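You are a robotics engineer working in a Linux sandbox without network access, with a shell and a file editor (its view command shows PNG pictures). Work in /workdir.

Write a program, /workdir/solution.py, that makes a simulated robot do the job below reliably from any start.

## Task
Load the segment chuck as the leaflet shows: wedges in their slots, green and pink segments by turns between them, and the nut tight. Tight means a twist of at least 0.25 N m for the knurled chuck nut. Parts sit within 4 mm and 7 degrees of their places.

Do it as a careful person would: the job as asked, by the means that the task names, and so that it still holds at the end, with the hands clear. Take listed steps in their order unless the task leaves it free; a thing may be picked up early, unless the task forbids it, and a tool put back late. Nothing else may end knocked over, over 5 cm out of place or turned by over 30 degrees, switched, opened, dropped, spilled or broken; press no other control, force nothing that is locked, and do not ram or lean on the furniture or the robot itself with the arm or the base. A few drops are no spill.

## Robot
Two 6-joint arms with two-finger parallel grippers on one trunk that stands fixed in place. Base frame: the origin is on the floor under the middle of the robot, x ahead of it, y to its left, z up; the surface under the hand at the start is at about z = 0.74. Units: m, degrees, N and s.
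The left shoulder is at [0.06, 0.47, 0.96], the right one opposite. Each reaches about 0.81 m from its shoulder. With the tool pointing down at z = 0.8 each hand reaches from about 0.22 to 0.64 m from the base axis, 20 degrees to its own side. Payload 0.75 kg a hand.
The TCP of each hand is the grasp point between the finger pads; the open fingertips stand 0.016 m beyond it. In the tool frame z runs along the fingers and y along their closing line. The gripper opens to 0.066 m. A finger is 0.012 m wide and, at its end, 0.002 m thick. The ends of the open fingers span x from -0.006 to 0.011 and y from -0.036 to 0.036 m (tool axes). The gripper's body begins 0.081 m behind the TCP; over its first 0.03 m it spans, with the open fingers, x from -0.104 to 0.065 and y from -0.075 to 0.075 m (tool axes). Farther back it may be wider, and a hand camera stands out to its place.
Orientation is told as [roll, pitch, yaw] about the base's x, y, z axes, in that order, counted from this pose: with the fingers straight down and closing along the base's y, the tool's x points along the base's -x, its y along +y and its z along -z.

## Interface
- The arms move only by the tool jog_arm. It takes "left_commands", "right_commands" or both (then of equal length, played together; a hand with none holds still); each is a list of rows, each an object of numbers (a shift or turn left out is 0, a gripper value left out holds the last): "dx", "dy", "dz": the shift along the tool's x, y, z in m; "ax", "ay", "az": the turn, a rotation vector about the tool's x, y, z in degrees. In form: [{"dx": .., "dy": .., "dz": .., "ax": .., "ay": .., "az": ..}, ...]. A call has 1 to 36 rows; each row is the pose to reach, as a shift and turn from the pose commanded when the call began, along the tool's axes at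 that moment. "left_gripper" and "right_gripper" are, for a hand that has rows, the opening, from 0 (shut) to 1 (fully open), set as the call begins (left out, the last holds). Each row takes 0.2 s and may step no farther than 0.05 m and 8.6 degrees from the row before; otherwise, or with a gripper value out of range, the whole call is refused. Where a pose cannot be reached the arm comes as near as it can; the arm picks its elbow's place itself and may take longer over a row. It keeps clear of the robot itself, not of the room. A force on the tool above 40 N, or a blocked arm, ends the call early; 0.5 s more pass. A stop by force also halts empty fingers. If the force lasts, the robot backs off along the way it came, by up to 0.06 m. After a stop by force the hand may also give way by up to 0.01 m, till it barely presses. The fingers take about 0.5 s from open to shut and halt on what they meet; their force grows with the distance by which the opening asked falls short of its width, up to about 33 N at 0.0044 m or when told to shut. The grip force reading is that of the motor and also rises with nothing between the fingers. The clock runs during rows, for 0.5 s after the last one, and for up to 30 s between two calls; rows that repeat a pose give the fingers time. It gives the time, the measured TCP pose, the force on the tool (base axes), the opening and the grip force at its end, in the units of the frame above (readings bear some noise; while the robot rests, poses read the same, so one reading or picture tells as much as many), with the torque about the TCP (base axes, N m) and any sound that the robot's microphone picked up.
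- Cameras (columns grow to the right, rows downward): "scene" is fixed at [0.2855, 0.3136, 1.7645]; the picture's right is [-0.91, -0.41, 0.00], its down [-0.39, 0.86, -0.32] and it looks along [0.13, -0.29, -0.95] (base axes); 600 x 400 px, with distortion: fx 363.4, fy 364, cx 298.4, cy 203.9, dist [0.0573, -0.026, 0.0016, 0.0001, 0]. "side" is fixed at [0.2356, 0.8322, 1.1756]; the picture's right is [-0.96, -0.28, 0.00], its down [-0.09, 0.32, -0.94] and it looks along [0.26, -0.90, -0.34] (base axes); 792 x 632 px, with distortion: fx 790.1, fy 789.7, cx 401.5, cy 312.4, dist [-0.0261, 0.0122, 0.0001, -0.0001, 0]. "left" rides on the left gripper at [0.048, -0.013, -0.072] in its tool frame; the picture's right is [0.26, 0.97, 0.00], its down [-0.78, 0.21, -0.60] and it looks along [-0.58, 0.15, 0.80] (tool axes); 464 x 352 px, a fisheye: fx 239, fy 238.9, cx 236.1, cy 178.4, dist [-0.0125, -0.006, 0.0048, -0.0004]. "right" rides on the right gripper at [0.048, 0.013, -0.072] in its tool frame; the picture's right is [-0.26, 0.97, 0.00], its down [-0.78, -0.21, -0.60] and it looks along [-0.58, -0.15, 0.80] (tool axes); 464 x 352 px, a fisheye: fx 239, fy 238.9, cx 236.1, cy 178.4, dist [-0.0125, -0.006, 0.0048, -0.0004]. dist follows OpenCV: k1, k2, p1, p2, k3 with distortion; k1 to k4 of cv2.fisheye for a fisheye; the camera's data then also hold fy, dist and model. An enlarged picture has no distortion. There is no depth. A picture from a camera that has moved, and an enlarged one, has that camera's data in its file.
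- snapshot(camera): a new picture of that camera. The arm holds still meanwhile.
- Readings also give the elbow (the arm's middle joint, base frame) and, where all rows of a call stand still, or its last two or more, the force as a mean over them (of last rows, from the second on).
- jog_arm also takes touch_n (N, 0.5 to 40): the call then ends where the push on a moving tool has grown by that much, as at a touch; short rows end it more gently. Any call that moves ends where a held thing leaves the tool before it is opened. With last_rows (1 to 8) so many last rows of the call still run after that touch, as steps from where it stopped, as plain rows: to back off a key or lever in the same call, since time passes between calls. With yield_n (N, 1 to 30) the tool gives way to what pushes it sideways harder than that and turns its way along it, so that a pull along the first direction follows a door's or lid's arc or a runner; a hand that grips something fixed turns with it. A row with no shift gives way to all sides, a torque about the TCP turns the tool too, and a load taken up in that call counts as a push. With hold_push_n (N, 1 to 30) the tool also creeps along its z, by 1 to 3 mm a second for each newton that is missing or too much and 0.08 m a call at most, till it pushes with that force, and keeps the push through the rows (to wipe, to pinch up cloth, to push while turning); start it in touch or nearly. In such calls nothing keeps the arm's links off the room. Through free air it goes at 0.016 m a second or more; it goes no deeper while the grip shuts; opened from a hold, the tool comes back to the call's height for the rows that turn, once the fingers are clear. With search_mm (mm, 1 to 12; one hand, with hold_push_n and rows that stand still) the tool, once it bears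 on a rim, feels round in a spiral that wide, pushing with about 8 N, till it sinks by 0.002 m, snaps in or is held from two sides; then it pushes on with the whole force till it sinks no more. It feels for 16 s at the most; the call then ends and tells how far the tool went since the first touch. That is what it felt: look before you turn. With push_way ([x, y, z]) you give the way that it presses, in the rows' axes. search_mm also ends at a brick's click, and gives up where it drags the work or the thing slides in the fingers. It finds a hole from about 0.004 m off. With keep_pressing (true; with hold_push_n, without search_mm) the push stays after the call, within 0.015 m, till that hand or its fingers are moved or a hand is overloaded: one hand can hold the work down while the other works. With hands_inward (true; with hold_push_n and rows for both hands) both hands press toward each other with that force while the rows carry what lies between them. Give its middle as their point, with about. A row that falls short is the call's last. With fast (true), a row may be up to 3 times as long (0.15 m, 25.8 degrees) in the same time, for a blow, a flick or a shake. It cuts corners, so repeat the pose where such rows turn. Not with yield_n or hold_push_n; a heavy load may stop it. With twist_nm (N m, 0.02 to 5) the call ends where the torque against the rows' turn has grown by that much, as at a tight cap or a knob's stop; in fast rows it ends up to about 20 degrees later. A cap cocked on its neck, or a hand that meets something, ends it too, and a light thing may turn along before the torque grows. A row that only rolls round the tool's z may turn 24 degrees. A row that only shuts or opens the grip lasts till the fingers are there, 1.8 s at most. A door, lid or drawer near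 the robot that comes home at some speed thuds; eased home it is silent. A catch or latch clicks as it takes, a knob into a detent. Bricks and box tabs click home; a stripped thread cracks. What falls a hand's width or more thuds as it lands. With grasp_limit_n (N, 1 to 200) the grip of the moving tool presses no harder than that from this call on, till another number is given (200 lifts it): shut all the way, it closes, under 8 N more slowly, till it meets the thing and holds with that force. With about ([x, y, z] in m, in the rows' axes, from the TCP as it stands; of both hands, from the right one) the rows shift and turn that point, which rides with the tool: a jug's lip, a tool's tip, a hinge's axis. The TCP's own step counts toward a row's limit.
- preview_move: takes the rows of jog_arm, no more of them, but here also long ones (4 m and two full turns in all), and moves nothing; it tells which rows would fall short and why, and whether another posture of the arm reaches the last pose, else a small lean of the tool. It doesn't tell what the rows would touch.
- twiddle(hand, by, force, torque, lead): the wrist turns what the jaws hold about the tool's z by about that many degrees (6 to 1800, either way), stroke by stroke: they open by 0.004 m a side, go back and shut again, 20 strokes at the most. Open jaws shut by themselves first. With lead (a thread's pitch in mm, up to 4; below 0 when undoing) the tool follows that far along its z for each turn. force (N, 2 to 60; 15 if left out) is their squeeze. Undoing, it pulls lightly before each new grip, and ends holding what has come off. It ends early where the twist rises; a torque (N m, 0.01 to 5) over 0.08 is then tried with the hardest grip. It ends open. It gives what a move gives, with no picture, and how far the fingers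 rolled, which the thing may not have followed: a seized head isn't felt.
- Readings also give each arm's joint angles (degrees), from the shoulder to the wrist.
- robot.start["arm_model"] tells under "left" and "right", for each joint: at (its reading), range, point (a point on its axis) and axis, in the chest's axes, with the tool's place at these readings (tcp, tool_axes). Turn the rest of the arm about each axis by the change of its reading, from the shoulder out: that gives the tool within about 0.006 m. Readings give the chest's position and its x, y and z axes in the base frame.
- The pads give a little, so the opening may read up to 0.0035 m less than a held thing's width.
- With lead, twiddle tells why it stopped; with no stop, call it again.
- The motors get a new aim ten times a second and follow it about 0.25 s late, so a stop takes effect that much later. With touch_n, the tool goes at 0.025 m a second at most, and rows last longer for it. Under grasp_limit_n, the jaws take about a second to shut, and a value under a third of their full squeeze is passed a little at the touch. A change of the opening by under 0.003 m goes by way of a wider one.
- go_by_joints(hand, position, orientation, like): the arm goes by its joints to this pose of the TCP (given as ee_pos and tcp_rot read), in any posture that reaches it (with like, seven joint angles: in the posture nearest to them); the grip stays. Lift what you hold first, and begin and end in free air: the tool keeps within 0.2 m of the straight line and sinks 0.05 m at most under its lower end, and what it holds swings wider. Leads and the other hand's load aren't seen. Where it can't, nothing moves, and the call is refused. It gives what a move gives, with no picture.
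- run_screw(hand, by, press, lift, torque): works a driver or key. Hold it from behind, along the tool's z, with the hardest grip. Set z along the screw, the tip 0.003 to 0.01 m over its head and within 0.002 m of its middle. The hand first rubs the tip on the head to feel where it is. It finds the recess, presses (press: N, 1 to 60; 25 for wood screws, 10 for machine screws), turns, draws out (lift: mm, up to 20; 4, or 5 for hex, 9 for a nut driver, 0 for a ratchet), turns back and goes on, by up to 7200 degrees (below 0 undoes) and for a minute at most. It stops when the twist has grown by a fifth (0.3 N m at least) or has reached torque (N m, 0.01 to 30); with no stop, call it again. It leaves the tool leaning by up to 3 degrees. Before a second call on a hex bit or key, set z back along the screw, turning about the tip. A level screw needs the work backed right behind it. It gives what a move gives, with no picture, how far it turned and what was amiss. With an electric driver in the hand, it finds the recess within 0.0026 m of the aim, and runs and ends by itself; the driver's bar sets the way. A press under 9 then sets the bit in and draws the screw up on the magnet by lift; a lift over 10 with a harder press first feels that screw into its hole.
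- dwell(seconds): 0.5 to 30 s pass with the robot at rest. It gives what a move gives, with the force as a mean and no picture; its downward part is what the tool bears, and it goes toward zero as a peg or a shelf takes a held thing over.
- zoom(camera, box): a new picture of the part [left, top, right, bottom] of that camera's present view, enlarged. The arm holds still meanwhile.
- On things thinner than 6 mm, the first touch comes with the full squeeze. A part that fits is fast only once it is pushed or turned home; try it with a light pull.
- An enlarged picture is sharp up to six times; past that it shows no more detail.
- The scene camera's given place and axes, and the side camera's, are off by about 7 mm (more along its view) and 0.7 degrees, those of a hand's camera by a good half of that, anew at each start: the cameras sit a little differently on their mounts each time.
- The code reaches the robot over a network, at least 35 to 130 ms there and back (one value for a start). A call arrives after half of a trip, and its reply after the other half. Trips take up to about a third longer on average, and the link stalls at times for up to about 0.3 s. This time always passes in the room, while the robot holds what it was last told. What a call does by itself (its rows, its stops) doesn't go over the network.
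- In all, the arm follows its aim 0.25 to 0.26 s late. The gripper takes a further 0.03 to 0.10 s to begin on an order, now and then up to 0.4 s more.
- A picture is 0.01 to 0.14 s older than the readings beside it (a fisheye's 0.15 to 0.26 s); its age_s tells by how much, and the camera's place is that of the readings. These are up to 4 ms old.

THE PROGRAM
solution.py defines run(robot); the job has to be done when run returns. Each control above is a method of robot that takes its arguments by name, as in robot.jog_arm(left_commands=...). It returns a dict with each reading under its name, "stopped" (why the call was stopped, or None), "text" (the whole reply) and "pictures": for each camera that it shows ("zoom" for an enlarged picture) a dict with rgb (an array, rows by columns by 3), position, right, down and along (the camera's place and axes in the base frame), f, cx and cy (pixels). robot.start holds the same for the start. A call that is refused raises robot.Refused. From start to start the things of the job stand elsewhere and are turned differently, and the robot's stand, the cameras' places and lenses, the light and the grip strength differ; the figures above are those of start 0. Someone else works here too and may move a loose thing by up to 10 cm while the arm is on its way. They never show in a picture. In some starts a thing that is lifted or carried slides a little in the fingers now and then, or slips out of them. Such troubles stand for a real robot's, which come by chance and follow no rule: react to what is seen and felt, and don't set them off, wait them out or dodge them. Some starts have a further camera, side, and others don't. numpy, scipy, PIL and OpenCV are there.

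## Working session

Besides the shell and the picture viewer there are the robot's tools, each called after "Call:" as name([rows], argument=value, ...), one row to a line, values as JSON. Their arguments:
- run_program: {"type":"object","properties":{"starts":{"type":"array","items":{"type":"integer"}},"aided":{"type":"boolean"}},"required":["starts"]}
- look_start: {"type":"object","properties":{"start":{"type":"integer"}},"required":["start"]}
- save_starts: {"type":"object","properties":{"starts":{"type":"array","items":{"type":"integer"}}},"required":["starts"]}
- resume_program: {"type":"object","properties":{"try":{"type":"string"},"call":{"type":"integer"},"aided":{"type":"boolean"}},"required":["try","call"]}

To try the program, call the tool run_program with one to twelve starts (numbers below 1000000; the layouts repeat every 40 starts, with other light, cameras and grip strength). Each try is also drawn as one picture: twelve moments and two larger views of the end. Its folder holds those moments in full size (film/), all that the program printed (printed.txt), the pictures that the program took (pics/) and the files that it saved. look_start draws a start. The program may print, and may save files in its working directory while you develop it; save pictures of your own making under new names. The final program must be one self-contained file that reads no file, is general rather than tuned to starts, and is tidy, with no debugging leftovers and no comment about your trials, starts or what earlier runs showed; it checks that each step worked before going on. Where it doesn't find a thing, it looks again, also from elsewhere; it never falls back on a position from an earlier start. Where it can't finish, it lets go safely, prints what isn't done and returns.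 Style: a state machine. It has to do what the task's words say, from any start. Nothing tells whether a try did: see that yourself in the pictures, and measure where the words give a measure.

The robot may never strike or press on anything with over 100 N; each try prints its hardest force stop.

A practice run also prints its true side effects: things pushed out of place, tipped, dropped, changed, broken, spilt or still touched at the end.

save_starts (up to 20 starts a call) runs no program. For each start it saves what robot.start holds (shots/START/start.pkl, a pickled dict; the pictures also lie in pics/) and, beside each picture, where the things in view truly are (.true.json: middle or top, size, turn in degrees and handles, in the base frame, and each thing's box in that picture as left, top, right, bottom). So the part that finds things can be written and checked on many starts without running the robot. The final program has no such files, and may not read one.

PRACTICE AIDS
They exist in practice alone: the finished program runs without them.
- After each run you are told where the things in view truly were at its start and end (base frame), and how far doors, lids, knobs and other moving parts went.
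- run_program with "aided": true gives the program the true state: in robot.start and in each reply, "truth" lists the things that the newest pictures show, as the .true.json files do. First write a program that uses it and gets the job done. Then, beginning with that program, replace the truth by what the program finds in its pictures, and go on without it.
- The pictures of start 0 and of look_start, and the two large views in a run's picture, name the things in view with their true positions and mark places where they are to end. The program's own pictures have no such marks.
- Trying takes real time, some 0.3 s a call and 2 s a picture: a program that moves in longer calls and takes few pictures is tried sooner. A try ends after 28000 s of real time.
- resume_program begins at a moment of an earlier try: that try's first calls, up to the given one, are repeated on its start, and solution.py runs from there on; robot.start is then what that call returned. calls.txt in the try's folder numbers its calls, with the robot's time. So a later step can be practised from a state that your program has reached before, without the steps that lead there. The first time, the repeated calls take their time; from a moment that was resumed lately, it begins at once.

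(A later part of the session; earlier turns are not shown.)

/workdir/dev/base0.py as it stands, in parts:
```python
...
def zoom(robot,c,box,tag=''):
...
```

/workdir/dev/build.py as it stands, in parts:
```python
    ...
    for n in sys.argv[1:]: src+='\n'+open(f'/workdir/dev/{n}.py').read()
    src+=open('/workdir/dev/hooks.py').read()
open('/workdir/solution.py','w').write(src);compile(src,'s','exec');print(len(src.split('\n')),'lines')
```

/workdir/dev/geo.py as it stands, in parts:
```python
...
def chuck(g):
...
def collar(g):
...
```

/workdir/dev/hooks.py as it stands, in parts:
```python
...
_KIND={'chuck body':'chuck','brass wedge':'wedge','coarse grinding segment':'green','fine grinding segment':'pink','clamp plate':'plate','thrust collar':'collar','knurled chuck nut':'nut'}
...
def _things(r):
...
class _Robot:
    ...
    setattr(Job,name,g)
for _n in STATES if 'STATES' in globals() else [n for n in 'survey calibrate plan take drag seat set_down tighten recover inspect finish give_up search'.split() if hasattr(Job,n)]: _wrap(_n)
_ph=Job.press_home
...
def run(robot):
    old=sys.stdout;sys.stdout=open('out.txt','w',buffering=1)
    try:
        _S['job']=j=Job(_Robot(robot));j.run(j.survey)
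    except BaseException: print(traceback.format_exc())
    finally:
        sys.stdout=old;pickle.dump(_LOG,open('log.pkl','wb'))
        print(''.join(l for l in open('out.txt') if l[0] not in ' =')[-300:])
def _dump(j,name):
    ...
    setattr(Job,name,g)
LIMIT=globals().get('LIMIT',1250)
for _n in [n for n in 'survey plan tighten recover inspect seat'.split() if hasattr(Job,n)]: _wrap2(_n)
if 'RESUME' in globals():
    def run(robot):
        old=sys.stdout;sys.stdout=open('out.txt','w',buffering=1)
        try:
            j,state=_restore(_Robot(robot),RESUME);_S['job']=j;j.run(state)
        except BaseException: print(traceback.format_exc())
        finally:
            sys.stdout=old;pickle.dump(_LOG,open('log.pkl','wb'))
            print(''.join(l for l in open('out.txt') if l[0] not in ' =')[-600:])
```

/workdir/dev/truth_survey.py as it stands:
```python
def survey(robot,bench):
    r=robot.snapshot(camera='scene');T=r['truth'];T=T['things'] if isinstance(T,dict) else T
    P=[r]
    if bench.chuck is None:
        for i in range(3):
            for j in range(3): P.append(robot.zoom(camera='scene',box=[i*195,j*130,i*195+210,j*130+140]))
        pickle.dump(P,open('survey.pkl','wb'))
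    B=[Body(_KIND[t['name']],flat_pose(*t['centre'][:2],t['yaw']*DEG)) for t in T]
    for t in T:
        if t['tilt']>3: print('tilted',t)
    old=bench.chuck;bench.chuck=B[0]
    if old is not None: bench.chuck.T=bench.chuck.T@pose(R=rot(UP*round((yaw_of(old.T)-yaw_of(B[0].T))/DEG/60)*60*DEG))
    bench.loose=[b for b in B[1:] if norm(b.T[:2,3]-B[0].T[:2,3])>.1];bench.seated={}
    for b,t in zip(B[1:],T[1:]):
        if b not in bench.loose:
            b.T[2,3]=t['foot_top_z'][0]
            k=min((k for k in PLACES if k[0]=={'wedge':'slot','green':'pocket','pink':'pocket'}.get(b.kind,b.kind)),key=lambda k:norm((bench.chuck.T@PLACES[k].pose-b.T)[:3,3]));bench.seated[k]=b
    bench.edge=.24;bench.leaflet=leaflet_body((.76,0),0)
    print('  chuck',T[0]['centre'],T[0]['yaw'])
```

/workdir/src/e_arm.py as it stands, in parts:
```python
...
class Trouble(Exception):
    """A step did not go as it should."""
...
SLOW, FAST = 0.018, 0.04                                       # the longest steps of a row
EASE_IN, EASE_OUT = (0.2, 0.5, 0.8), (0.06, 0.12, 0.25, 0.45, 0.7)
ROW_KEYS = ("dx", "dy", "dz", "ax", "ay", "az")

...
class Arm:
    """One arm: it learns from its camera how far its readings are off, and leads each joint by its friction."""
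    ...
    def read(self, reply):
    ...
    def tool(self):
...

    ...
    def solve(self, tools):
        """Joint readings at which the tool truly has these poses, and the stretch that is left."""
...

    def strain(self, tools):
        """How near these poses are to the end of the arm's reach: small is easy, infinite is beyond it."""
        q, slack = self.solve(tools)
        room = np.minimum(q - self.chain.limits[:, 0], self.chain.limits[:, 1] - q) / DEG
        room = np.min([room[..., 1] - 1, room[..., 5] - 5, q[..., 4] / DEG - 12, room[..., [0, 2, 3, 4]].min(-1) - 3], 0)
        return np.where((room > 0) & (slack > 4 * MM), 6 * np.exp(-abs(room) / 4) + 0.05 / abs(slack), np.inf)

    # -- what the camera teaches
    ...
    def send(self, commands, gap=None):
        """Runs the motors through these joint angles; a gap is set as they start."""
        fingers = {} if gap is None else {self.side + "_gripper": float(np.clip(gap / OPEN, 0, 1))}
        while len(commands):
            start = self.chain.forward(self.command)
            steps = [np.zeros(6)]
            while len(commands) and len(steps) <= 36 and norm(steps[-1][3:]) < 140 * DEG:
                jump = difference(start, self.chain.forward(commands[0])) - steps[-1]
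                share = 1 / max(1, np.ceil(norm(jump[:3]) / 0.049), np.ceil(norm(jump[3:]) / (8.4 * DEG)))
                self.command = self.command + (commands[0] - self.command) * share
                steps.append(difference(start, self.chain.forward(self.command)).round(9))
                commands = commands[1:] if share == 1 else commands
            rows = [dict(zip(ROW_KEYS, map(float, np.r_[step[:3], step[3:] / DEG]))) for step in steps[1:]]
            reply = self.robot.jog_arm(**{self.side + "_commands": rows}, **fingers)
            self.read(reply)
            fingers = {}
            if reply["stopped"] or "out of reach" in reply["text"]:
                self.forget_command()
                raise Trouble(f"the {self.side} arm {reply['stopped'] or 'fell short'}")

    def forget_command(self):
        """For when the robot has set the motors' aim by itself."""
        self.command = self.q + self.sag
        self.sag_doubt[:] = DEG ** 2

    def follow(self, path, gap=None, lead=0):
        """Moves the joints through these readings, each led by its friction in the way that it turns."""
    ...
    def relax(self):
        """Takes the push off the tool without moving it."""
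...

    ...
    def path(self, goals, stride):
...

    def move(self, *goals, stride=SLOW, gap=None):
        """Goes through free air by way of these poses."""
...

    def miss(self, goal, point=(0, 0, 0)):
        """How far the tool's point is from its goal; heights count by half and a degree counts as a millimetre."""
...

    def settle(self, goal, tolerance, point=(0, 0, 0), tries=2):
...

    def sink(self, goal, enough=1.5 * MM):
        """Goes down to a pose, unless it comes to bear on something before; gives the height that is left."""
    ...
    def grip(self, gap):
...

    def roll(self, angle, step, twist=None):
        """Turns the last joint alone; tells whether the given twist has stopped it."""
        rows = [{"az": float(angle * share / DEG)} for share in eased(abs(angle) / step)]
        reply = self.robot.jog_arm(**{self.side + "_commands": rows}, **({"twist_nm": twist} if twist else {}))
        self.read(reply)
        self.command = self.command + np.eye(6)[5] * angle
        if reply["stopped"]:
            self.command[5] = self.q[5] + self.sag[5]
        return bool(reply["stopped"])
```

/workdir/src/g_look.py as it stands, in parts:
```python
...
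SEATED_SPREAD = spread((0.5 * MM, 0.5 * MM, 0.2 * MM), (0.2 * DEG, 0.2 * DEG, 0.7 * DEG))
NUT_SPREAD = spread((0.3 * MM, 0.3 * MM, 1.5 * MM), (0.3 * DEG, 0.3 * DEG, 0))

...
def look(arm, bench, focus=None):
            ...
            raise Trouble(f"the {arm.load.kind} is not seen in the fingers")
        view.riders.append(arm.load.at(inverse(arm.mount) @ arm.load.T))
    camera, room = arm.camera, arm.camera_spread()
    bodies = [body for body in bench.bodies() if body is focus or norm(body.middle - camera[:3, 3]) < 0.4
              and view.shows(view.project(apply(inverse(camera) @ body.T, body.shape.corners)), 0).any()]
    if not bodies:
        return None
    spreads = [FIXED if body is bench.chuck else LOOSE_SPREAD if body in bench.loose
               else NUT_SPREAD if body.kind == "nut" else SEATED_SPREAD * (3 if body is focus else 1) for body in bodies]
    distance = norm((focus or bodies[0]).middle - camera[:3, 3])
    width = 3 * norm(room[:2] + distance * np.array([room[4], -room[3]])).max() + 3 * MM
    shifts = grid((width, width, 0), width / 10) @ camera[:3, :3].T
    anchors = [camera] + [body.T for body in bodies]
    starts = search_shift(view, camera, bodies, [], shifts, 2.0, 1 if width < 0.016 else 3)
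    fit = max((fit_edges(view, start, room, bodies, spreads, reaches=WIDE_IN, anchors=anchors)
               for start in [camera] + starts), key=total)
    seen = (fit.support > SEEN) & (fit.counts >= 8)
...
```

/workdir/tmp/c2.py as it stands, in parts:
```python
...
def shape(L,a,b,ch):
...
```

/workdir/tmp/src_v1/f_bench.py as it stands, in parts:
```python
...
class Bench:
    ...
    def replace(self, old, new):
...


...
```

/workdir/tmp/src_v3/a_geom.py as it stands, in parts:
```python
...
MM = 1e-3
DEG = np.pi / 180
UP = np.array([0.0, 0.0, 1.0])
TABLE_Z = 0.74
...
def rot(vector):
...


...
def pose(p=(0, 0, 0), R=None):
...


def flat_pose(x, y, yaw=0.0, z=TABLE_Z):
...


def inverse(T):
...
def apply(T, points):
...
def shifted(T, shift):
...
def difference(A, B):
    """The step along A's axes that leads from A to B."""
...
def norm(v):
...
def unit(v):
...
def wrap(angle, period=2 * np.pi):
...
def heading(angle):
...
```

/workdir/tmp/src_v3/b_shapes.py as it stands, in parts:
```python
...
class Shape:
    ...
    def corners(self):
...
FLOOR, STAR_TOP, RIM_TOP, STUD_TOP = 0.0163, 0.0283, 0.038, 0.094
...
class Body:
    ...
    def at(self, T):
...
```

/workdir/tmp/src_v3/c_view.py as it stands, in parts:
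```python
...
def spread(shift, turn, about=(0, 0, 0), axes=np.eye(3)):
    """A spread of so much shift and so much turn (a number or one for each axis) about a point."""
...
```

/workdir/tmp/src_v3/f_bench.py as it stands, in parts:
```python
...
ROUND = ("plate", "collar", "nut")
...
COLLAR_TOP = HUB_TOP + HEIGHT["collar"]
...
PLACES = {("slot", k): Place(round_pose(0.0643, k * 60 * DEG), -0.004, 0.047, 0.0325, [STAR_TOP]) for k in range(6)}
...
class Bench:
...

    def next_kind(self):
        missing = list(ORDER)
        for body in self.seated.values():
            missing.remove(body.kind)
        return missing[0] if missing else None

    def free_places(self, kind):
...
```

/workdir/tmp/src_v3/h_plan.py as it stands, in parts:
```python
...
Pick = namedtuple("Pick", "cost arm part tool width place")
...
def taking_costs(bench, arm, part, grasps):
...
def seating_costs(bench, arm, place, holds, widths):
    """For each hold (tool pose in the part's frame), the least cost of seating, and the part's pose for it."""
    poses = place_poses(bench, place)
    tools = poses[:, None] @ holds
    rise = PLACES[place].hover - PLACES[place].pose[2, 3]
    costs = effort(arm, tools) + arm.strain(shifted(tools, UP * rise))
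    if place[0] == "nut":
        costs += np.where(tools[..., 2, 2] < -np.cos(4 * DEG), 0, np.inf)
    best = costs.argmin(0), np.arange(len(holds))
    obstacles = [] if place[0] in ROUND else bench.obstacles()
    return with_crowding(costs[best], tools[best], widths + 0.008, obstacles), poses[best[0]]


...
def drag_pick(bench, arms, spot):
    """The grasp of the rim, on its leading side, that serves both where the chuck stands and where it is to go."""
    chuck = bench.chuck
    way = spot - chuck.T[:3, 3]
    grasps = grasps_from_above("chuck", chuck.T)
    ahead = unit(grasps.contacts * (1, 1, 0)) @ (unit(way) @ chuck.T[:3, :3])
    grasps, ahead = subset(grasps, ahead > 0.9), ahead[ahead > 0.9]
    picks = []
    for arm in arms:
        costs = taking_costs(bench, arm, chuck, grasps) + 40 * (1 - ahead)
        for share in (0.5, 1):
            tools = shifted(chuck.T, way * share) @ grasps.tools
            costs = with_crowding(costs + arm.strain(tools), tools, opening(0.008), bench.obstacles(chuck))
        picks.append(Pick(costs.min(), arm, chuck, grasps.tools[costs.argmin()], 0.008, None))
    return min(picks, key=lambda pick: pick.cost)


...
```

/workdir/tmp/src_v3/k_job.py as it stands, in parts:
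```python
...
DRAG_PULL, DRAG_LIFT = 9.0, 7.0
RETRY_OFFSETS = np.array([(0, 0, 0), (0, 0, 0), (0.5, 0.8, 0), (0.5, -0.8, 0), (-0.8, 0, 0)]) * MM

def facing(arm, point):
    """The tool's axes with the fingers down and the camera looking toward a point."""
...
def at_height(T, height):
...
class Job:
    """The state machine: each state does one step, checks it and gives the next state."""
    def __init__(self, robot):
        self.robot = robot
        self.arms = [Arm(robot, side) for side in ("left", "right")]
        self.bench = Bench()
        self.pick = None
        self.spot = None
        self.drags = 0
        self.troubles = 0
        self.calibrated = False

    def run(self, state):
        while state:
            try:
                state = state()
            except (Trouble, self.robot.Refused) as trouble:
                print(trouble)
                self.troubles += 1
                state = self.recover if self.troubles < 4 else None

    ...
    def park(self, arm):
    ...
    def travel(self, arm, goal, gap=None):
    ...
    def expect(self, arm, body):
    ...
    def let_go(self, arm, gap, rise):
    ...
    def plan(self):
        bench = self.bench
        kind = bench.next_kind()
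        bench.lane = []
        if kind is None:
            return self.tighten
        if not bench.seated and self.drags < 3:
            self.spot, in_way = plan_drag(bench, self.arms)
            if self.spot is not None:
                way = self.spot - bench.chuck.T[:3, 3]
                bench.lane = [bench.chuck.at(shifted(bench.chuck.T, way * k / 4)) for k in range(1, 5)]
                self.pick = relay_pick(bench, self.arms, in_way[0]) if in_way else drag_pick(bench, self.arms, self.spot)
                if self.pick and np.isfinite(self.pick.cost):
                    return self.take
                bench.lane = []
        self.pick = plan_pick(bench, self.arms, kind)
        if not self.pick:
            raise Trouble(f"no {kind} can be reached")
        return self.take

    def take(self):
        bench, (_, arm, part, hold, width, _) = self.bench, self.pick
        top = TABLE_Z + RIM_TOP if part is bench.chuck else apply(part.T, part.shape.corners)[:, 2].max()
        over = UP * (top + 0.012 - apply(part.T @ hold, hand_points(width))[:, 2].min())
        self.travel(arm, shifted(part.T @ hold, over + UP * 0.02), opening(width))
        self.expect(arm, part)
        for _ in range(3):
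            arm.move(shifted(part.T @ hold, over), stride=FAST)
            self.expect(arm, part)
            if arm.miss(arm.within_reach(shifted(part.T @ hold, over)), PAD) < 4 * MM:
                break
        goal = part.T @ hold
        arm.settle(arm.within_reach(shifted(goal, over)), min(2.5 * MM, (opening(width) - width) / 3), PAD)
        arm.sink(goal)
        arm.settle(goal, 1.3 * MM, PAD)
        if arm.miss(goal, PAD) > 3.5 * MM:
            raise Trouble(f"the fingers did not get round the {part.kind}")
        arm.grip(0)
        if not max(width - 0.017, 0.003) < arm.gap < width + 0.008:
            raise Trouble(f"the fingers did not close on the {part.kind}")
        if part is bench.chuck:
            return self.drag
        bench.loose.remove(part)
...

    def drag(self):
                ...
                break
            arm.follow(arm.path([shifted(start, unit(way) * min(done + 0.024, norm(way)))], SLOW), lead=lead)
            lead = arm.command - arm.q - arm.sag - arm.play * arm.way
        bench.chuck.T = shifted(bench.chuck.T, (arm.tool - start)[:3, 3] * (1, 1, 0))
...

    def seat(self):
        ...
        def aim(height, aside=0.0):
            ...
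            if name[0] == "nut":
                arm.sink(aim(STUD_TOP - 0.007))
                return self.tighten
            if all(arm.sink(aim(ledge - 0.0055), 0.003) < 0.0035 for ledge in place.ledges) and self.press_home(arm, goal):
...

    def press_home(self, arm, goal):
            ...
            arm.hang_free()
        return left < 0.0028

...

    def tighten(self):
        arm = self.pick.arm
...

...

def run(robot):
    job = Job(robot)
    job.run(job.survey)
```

```bash
cd /workdir && python3 - <<'E'
def sub(p,*pairs):
    s=open(p).read()
    for a,b in zip(pairs[::2],pairs[1::2]):
        assert s.count(a)==1,(p,a,s.count(a))
        s=s.replace(a,b)
    open(p,'w').write(s)
sub('src/e_arm.py',
'''            if reply["stopped"] or "out of reach" in reply["text"]:
                self.forget_command()
                raise Trouble(f"the {self.side} arm {reply['stopped'] or 'fell short'}")
''','''            if reply["stopped"] or "out of reach" in reply["text"]:
                self.forget_command()
            if reply["stopped"]:
                raise Trouble(f"the {self.side} arm {reply['stopped']}")
''',
'''        self.command = self.q + self.sag
        self.sag_doubt[:] = DEG ** 2
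''','''        self.command, self.way = self.q + self.sag, np.zeros(6)
        self.sag_doubt[:] = DEG ** 2
''',
'''        self.command = self.command + np.eye(6)[5] * angle
        if reply["stopped"]:
            self.command[5] = self.q[5] + self.sag[5]
        return bool(reply["stopped"])
''','''        self.command = self.command + np.eye(6)[5] * angle
        if reply["stopped"]:
            self.forget_command()
            if "torque grew" not in reply["stopped"]:
                raise Trouble(f"the {self.side} arm {reply['stopped']}")
        return bool(reply["stopped"])
''',
'''        return np.where((room > 0) & (slack > 4 * MM), 6 * np.exp(-abs(room) / 4) + 0.05 / abs(slack), np.inf)
''','''        corners = tools[..., (0, 2), :3] @ HAND_CORNERS.T + (tools[..., (0, 2), 3] - STAND)[..., None]
        room = np.minimum(room, corners.max(-2).min(-1) / (2 * MM))
        return np.where((room > 0) & (slack > 4 * MM), 6 * np.exp(-abs(room) / 4) + 0.05 / abs(slack), np.inf)
''',
'''ROW_KEYS =''','''STAND = (0.205, 0.85)                                          # x and z below which the robot's stand is in the way
HAND_CORNERS = np.array([(x, side * y, z) for side in (-1, 1) for x, y, z in
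                         ((0, 35, 16), (25, 79, -75), (-25, 79, -75), (71, 30, -66), (-115, 28, -98))]) * MM
ROW_KEYS =''',
'''"""How near these poses are to the end of the arm's reach: small is easy, infinite is beyond it."""''',
'''"""How near these poses are to the arm's limits or its stand: small is easy, infinite is beyond them."""''')
sub('src/h_plan.py',
'''        costs += np.where(tools[..., 2, 2] < -np.cos(4 * DEG), 0, np.inf)
''','''        costs += np.where(tools[..., 2, 2] < -np.cos(4 * DEG), 1 + arm.solve(tools)[0][..., 5] / np.pi, np.inf) * 3
''',
'''        costs = taking_costs(bench, arm, chuck, grasps) + 40 * (1 - ahead)
''','''        lever = np.cross(chuck.T[:3, 3] - arm.chain.shoulder, unit(way))[2]
        costs = taking_costs(bench, arm, chuck, grasps) + 40 * (1 - ahead) + (lever / 0.25) ** 2
''')
sub('src/f_bench.py',
'''    def next_kind(self):''','''    def place_of(self, part):
        """The place that a part sits in, if any."""
        places = [place for place, body in self.seated.items() if body is part] or self.free_places(part.kind)
        for place in places:
            step = difference(self.chuck.T @ PLACES[place].pose @ pose(part.shape.middle),
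                              part.T @ pose(part.shape.middle))
            tilt = np.arccos(min(part.T[2, 2], 1)) if part.kind in ROUND else norm(step[3:])
            if norm(step[:3]) < 3.5 * MM and tilt < 5 * DEG:
                return place
        return None

    def next_kind(self):''')
sub('src/g_look.py',
'''else NUT_SPREAD if body.kind == "nut" else SEATED_SPREAD * (3 if body is focus else 1) for body in bodies]''',
'''else NUT_SPREAD if body.kind == "nut" else LET_GO_SPREAD if body is focus else SEATED_SPREAD
               for body in bodies]''',
'''NUT_SPREAD = ''','''LET_GO_SPREAD = spread((1.5 * MM, 1.5 * MM, 1.0 * MM), (DEG, DEG, 2 * DEG))
NUT_SPREAD = ''')
s=open('src/k_job.py').read()
a=s.index("    def tighten(self):");b=s.index("def run(robot)")
s=s[:a]+'''    def start_nut(self):
        """Turns the nut on to its thread, and tries it with a light pull."""
        arm, bench = self.pick.arm, self.bench
        before = arm.q[5]
        if arm.roll(STROKE - before, ROLL / 2, 2 * SNUG):
            arm.roll(before - arm.q[5], ROLL / 2)
        low = arm.tool
        arm.follow(arm.path([shifted(low, UP * 0.008)], SLOW))
        if (arm.tool - low)[2, 3] > 0.0045:
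            arm.move(shifted(arm.tool, UP * 0.012))
            raise Trouble("the nut did not take the thread")
        arm.relax()
        bench.seated["nut", 0] = arm.load.at(at_height(bench.chuck.T, (low @ arm.load.T)[2, 3] - TABLE_Z - MM))
        arm.load = None
        return self.grip_nut

    def reach_nut(self):
        nut = self.bench.seated["nut", 0]
        poses = [pose(nut.T[:3, 3] + UP * 0.05, facing(arm, nut.middle)) for arm in self.arms]
        arm, goal = min(zip(self.arms, poses), key=lambda pair: pair[0].strain(pair[1]))
        self.pick = Pick(0, arm, nut, None, None, ("nut", 0))
        self.travel(arm, goal, NUT_OPENING)
        arm.move(goal)
        self.expect(arm, nut)
        return self.grip_nut

    def grip_nut(self):
        arm, nut = self.pick.arm, self.bench.seated["nut", 0]
        arm.grip(NUT_OPENING)
        arm.roll(-STROKE - arm.q[5], ROLL)
        self.expect(arm, nut)
        goal = pose(nut.T[:3, 3] + UP * NUT_GRIP, rot(np.cross(arm.tool[:3, 2], -UP)) @ arm.tool[:3, :3])
        arm.settle(goal, 1.5 * MM, tries=3)
        if arm.miss(goal) > 3.5 * MM:
            raise Trouble("the fingers did not get round the nut")
        arm.grip(0)
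        if not 0.035 < arm.gap < 0.046:
            raise Trouble("the fingers did not close on the nut")
        return self.tighten if self.snug else self.turn_nut

    def turn_nut(self):
        """One stroke of the wrist, which ends early where the nut comes down on the collar."""
        arm, nut = self.pick.arm, self.bench.seated["nut", 0]
        before = arm.q[5]
        self.snug = arm.roll(STROKE - before, ROLL, SNUG)
        nut.T = shifted(nut.T, -UP * PITCH * (arm.q[5] - before) / (2 * np.pi))
        self.strokes += 1
        if self.strokes > 16:
            return self.finish
        if not self.snug:
            self.idle_twists.append(arm.twist)
        return self.grip_nut

    def tighten(self):
        """Turns in small steps until the twist is ample or the fingers slip."""
        arm = self.pick.arm
        idle = np.clip(np.median(self.idle_twists or [0.12]), 0.05, 0.2)
        twists, peaks = [0.0], [0.0]
        while peaks[-1] < AMPLE and len(peaks) < 40 and (len(peaks) < 8 or peaks[-1] > peaks[-6] + 0.02):
            arm.roll(4 * DEG, 3 * DEG)
            twists.append(arm.twist - idle)
            peaks.append(max(peaks[-1], np.mean(twists[-2:])))
        arm.relax()
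        self.twist = max(self.twist, peaks[-1])
        self.snug = peaks[-1] > SNUG
        self.strokes += 1
        return self.finish if self.twist > ENOUGH or self.strokes > 16 else self.grip_nut

    def finish(self):
        arm, nut = self.pick.arm, self.bench.seated["nut", 0]
        self.let_go(arm, NUT_OPENING, 0.04)
        self.expect(arm, nut)
        self.park(arm)
        print("twist", self.twist, "nut", nut.T[2, 3] - TABLE_Z - COLLAR_TOP)
        return None

    def recover(self):
        for arm in self.arms:
            arm.read(self.robot.dwell(seconds=0.5))
            if arm.load and arm.gap > 0.006:
                arm.move(shifted(arm.tool, UP * 0.03))
                return self.set_down
            arm.load = None
            if not arm.parked:
                self.let_go(arm, max(arm.gap + 0.009, 0.02), 0.03)
        return self.survey


'''+s[b:]
open('src/k_job.py','w').write(s)
sub('src/k_job.py',
'''RETRY_OFFSETS =''','''STROKE, ROLL = 165 * DEG, 24 * DEG      # the wrist's way to either side, and its turn in a row
PITCH = 1.75 * MM
NUT_GRIP, NUT_OPENING = 0.014, 0.057    # the TCP's height over the nut's foot, and the gap that clears it
SNUG, ENOUGH, AMPLE = 0.15, 0.33, 0.42  # twists on the nut, N m
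RETRY_OFFSETS =''',
'''        self.troubles = 0
''','''        self.troubles = 0
        self.strokes = 0
        self.idle_twists = []
        self.snug = False
        self.twist = 0.0
''',
'''self.troubles < 4''','''self.troubles < 10''',
'''            return self.tighten
        if not bench.seated''','''            return self.reach_nut
        if not bench.seated''',
'''                arm.sink(aim(STUD_TOP - 0.007))
                return self.tighten''','''                arm.sink(aim(STUD_TOP - 0.007))
                return self.start_nut''',
'''                self.expect(arm, part)
                return self.plan
        arm.move(shifted(arm.tool, UP * (place.hover''','''                self.expect(arm, part)
                if not bench.place_of(part):
                    bench.loose.append(bench.seated.pop(name))
                return self.plan
        arm.move(shifted(arm.tool, UP * (place.hover''',
'''return left < 0.0028''','''return left < 0.0045''',
'''            arm.follow(arm.path([shifted(start, unit(way) * min(done + 0.024, norm(way)))], SLOW), lead=lead)
''','''            try:
                arm.follow(arm.path([shifted(start, unit(way) * min(done + 0.022, norm(way)))], SLOW), lead=lead)
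            except Trouble:
                break
''')
sub('dev/hooks.py',
"'survey calibrate plan take drag seat set_down tighten recover inspect finish give_up search'","'survey calibrate plan take drag seat set_down start_nut reach_nut turn_nut tighten recover inspect finish give_up search'",
"'survey plan tighten recover inspect seat'","'survey plan start_nut recover inspect seat set_down'",
"globals().get('LIMIT',1250)","globals().get('LIMIT',1700)",
'''        _S['job']=j=Job(_Robot(robot));j.run(j.survey)
''','''        _S['job']=j=Job(_Robot(robot));j.run(j.survey);_end(j)
''',"_S['job']=j;j.run(state)","_S['job']=j;j.run(state);_end(j)",
"def run(robot):\n    old","""def _end(j):
    r=j.robot.snapshot(camera='scene')
    if not r.get('truth'): return
    T=_things(r);c=T[0];C=flat_pose(*c['centre'][:2],c['yaw']*DEG);worst=[0,0];bad=[];cols={}
    for t in T[1:]:
        k=_KIND[t['name']];p=apply(inverse(C),t['centre']);a=np.arctan2(p[1],p[0])/DEG;o=30*(k in('green','pink'))
        n=round((a-o)/60);g=heading(np.array((n*60+o)*DEG))*dict(wedge=.064,green=.0775,pink=.0775).get(k,0)+UP*dict(wedge=.031,green=.058,pink=.058,plate=.059,collar=.076,nut=.090)[k]
        d=norm(p-g)/MM;e=np.hypot(t['tilt'],0 if k in ROUND else wrap((t['yaw']-c['yaw']-n*60-o)*DEG)/DEG)
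        if d>3.5 or e>6: bad.append(f'{k}:{d:.0f}mm/{e:.0f}')
        else: worst=np.maximum(worst,(d,e))
        if o: cols[n%6]=k[0]
    print('END',''.join(cols.get(n,'-') for n in range(6)),worst.round(1) if len(bad)<15 else '','BAD' if bad else 'ok',*bad[:4])
_roll=Arm.roll
def _roll2(a,angle,*x,**k):
    r=_roll(a,angle,*x,**k);print(f'    roll c{_S["calls"]} {angle/DEG:.0f} q5 {a.q[5]/DEG:.0f} twist {a.twist:.2f} g {a.gap/MM:.1f} F {a.force}',r);return r
Arm.roll=_roll2
def run(robot):
    old""",
"""        print(''.join(l for l in open('out.txt') if l[0] not in ' =')[-300:])""","""        print(''.join(l[:90].strip()+'; ' for l in open('out.txt') if l[0] not in ' =')[-200:])""")
sub('dev/truth_survey.py',"""    if bench.chuck is None:
        for i in range(3):
            for j in range(3): P.append(robot.zoom(camera='scene',box=[i*195,j*130,i*195+210,j*130+140]))
        pickle.dump(P,open('survey.pkl','wb'))
""","""    for i in range(3):
        for j in range(3): P.append(robot.zoom(camera='scene',box=[i*195,j*130,i*195+210,j*130+140]))
    pickle.dump(P,open(f'survey_{_S["calls"]:03d}.pkl','wb'))
""","""        if t['tilt']>3: print('tilted',t)
""","""        if t['tilt']>5: print('tilted',t['name'],t['centre'],t['tilt']);raise SystemExit
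""")
E
sed -i 's/def roll(self, angle, step, twist=None):/def roll(self, angle, step, twist=None):/' src/e_arm.py; python3 dev/build.py truth_survey; cat dev/simplan.py
```

```text
1785 lines
from ld import *
import time
class FakeRobot:
    def __init__(s,n): s.start=pickle.load(open(f'/workdir/shots/{n}/start.pkl','rb'))
rng=np.random.default_rng(0)
lo,hi=map(int,sys.argv[1:3])
for s in range(lo,hi):
    t0=time.time();r=FakeRobot(s);arms=[Arm(r,a) for a in('left','right')]
    for a in arms: a.errors[:6]=rng.uniform(-3.5,3.5,6)*DEG
    B=truth(s);b=Bench();b.chuck=B[0];b.loose=B[1:];b.edge=.23;b.leaflet=leaflet_body(B[0].T[:3,3]+(.19,0,0),0)
    b.leaflet=leaflet_body((.8,0),0)
    p,bl=plan_drag(b,arms);p0=b.chuck.T[:2,3].copy();out=[]
    if p is not None:
        b.lane=[b.chuck.at(shifted(b.chuck.T,(p-b.chuck.T[:3,3])*k)) for k in (.25,.5,.75,1)]
        for x in bl:
            pk=relay_pick(b,arms,x);b.loose.remove(x);c,T=best_staging(b,pk.arm,*staging_values(b,arms,x.kind),pk.tool,pk.width);b.loose.append(Body(x.kind,T));out.append(f'<{x.kind} {pk.cost:.0f}>')
        b.lane=[];pk=drag_pick(b,arms,p);out.append(f'D{pk.arm.side[0]}{np.arccos(-pk.tool[2,2])/DEG:.0f},{pk.cost:.0f}')
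    if p is not None: b.chuck=b.chuck.at(pose(p,b.chuck.T[:3,:3]))
    while (k:=b.next_kind()) and len(out)<30:
        pk=plan_pick(b,arms,k)
        if pk is None: out.append('STUCK '+k);break
        b.loose.remove(pk.part);lean=np.arccos(np.clip(-pk.tool[2,2],-1,1))/DEG
        if pk.place: b.seated[pk.place]=Body(k,b.place_pose(pk.place));out.append(f'{k[0]}{pk.arm.side[0].upper()}{lean:.0f}')
        else:
            c,T=best_staging(b,pk.arm,*staging_values(b,arms,k),pk.tool,pk.width);b.loose.append(Body(k,T));out.append(f'[{k[0]}{pk.arm.side[0].upper()}{lean:.0f} w{pk.width*1e3:.0f} c{pk.cost:.0f}]')
    print(s,np.array([norm(b.chuck.T[:2,3]-a.chain.shoulder[:2]) for a in arms]),' '.join(out),f'{time.time()-t0:.0f}s',flush=True)
```

```bash
cd /workdir && (timeout 550 python3 dev/simplan.py 0 20 > tmp/sp0.txt 2>&1 & timeout 550 python3 dev/simplan.py 20 40 > tmp/sp1.txt 2>&1; wait); cat tmp/sp0.txt tmp/sp1.txt | sed -E 's/ [wgpcn][LR](0|8|16|24)\b//g' | cut -c1-170
```

```text
0 [0.56 0.55] <pink 10> Dl32,10 [gL24 w64 c25] 18s
1 [0.55 0.56] Dr24,4 15s
2 [0.57 0.54] Dl16,8 [gL32 w64 c31] 16s
3 [0.55 0.55] <pink 10> Dr0,12 [gL40 w38 c30] 17s
4 [0.56 0.55] <plate 11> Dr32,9 16s
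5 [0.56 0.55] Dl40,7 gL32 13s
6 [0.55 0.56] Dr0,2 [wR16 w51 c18] [nR32 w42 c16] 19s
7 [0.56 0.55] <pink 10> Dl24,9 gL32 15s
8 [0.62 0.49] Dl32,6 [gR40 w26 c16] pR32 15s
9 [0.63 0.48] Dr8,8 gR48 [gL32 w26 c18] gL32 14s
10 [0.59 0.51] <collar 10> Dr0,9 wR32 gL32 gL40 [gL48 w64 c31] 17s
11 [0.55 0.55] <plate 11> Dl16,9 gL32 pL40 14s
12 [0.56 0.55] Dr32,7 13s
13 [0.55 0.56] Dr0,10 14s
14 [0.61 0.5 ] Dl16,7 gR32 11s
15 [0.56 0.55] Dr0,10 13s
16 [0.54 0.56] Dr24,7 pL32 14s
17 [0.58 0.53] Dl8,2 [gL48 w64 c29] 13s
18 [0.55 0.56] Dr24,9 wR32 [wR16 w51 c18] [wR44 w34 c34] gL32 [pL24 w26 c17] 21s
19 [0.57 0.54] Dl32,5 [gL40 w26 c26] [pL0 w26 c15] 16s
20 [0.58 0.52] Dl8,3 gL40 14s
21 [0.58 0.53] Dl24,5 [gL48 w26 c29] pL40 15s
22 [0.55 0.55] Dr0,10 [wR32 w51 c19] 18s
23 [0.56 0.54] Dr0,12 gL32 [gL40 w64 c27] cR40 16s
24 [0.56 0.54] Dl16,6 16s
25 [0.6  0.51] Dl16,7 [gL32 w64 c29] 17s
26 [0.56 0.55] <wedge 10> <collar 10> Dr0,12 [pL37 w38 c29] 17s
27 [0.56 0.54] Dl16,7 [pL0 w26 c15] 16s
28 [0.57 0.54] Dr0,9 [pL0 w26 c15] 16s
29 [0.56 0.54] <collar 10> Dl16,8 [wR24 w51 c18] 18s
30 [0.54 0.56] <collar 10> Dl0,11 gL32 16s
31 [0.55 0.55] Dr0,10 wR32 15s
32 [0.56 0.55] Dl16,5 gL32 pL40 13s
33 [0.55 0.55] <collar 10> Dr0,10 16s
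34 [0.59 0.52] <pink 11> Dr0,10 gL40 [gL32 w64 c26] [gL51 w38 c32] [pL24 w26 c17] 20s
35 [0.58 0.52] Dl16,4 pL32 12s
36 [0.56 0.54] Dl8,15 wR40 [gL16 w64 c26] pL40 15s
37 [0.57 0.54] Dl16,7 gL32 14s
38 [0.57 0.54] Dl24,10 gL32 [pL0 w26 c20] 15s
39 [0.55 0.55] <plate 11> Dl32,16 [wR32 w51 c21] gL32 [pL24 w26 c20] 11s
```

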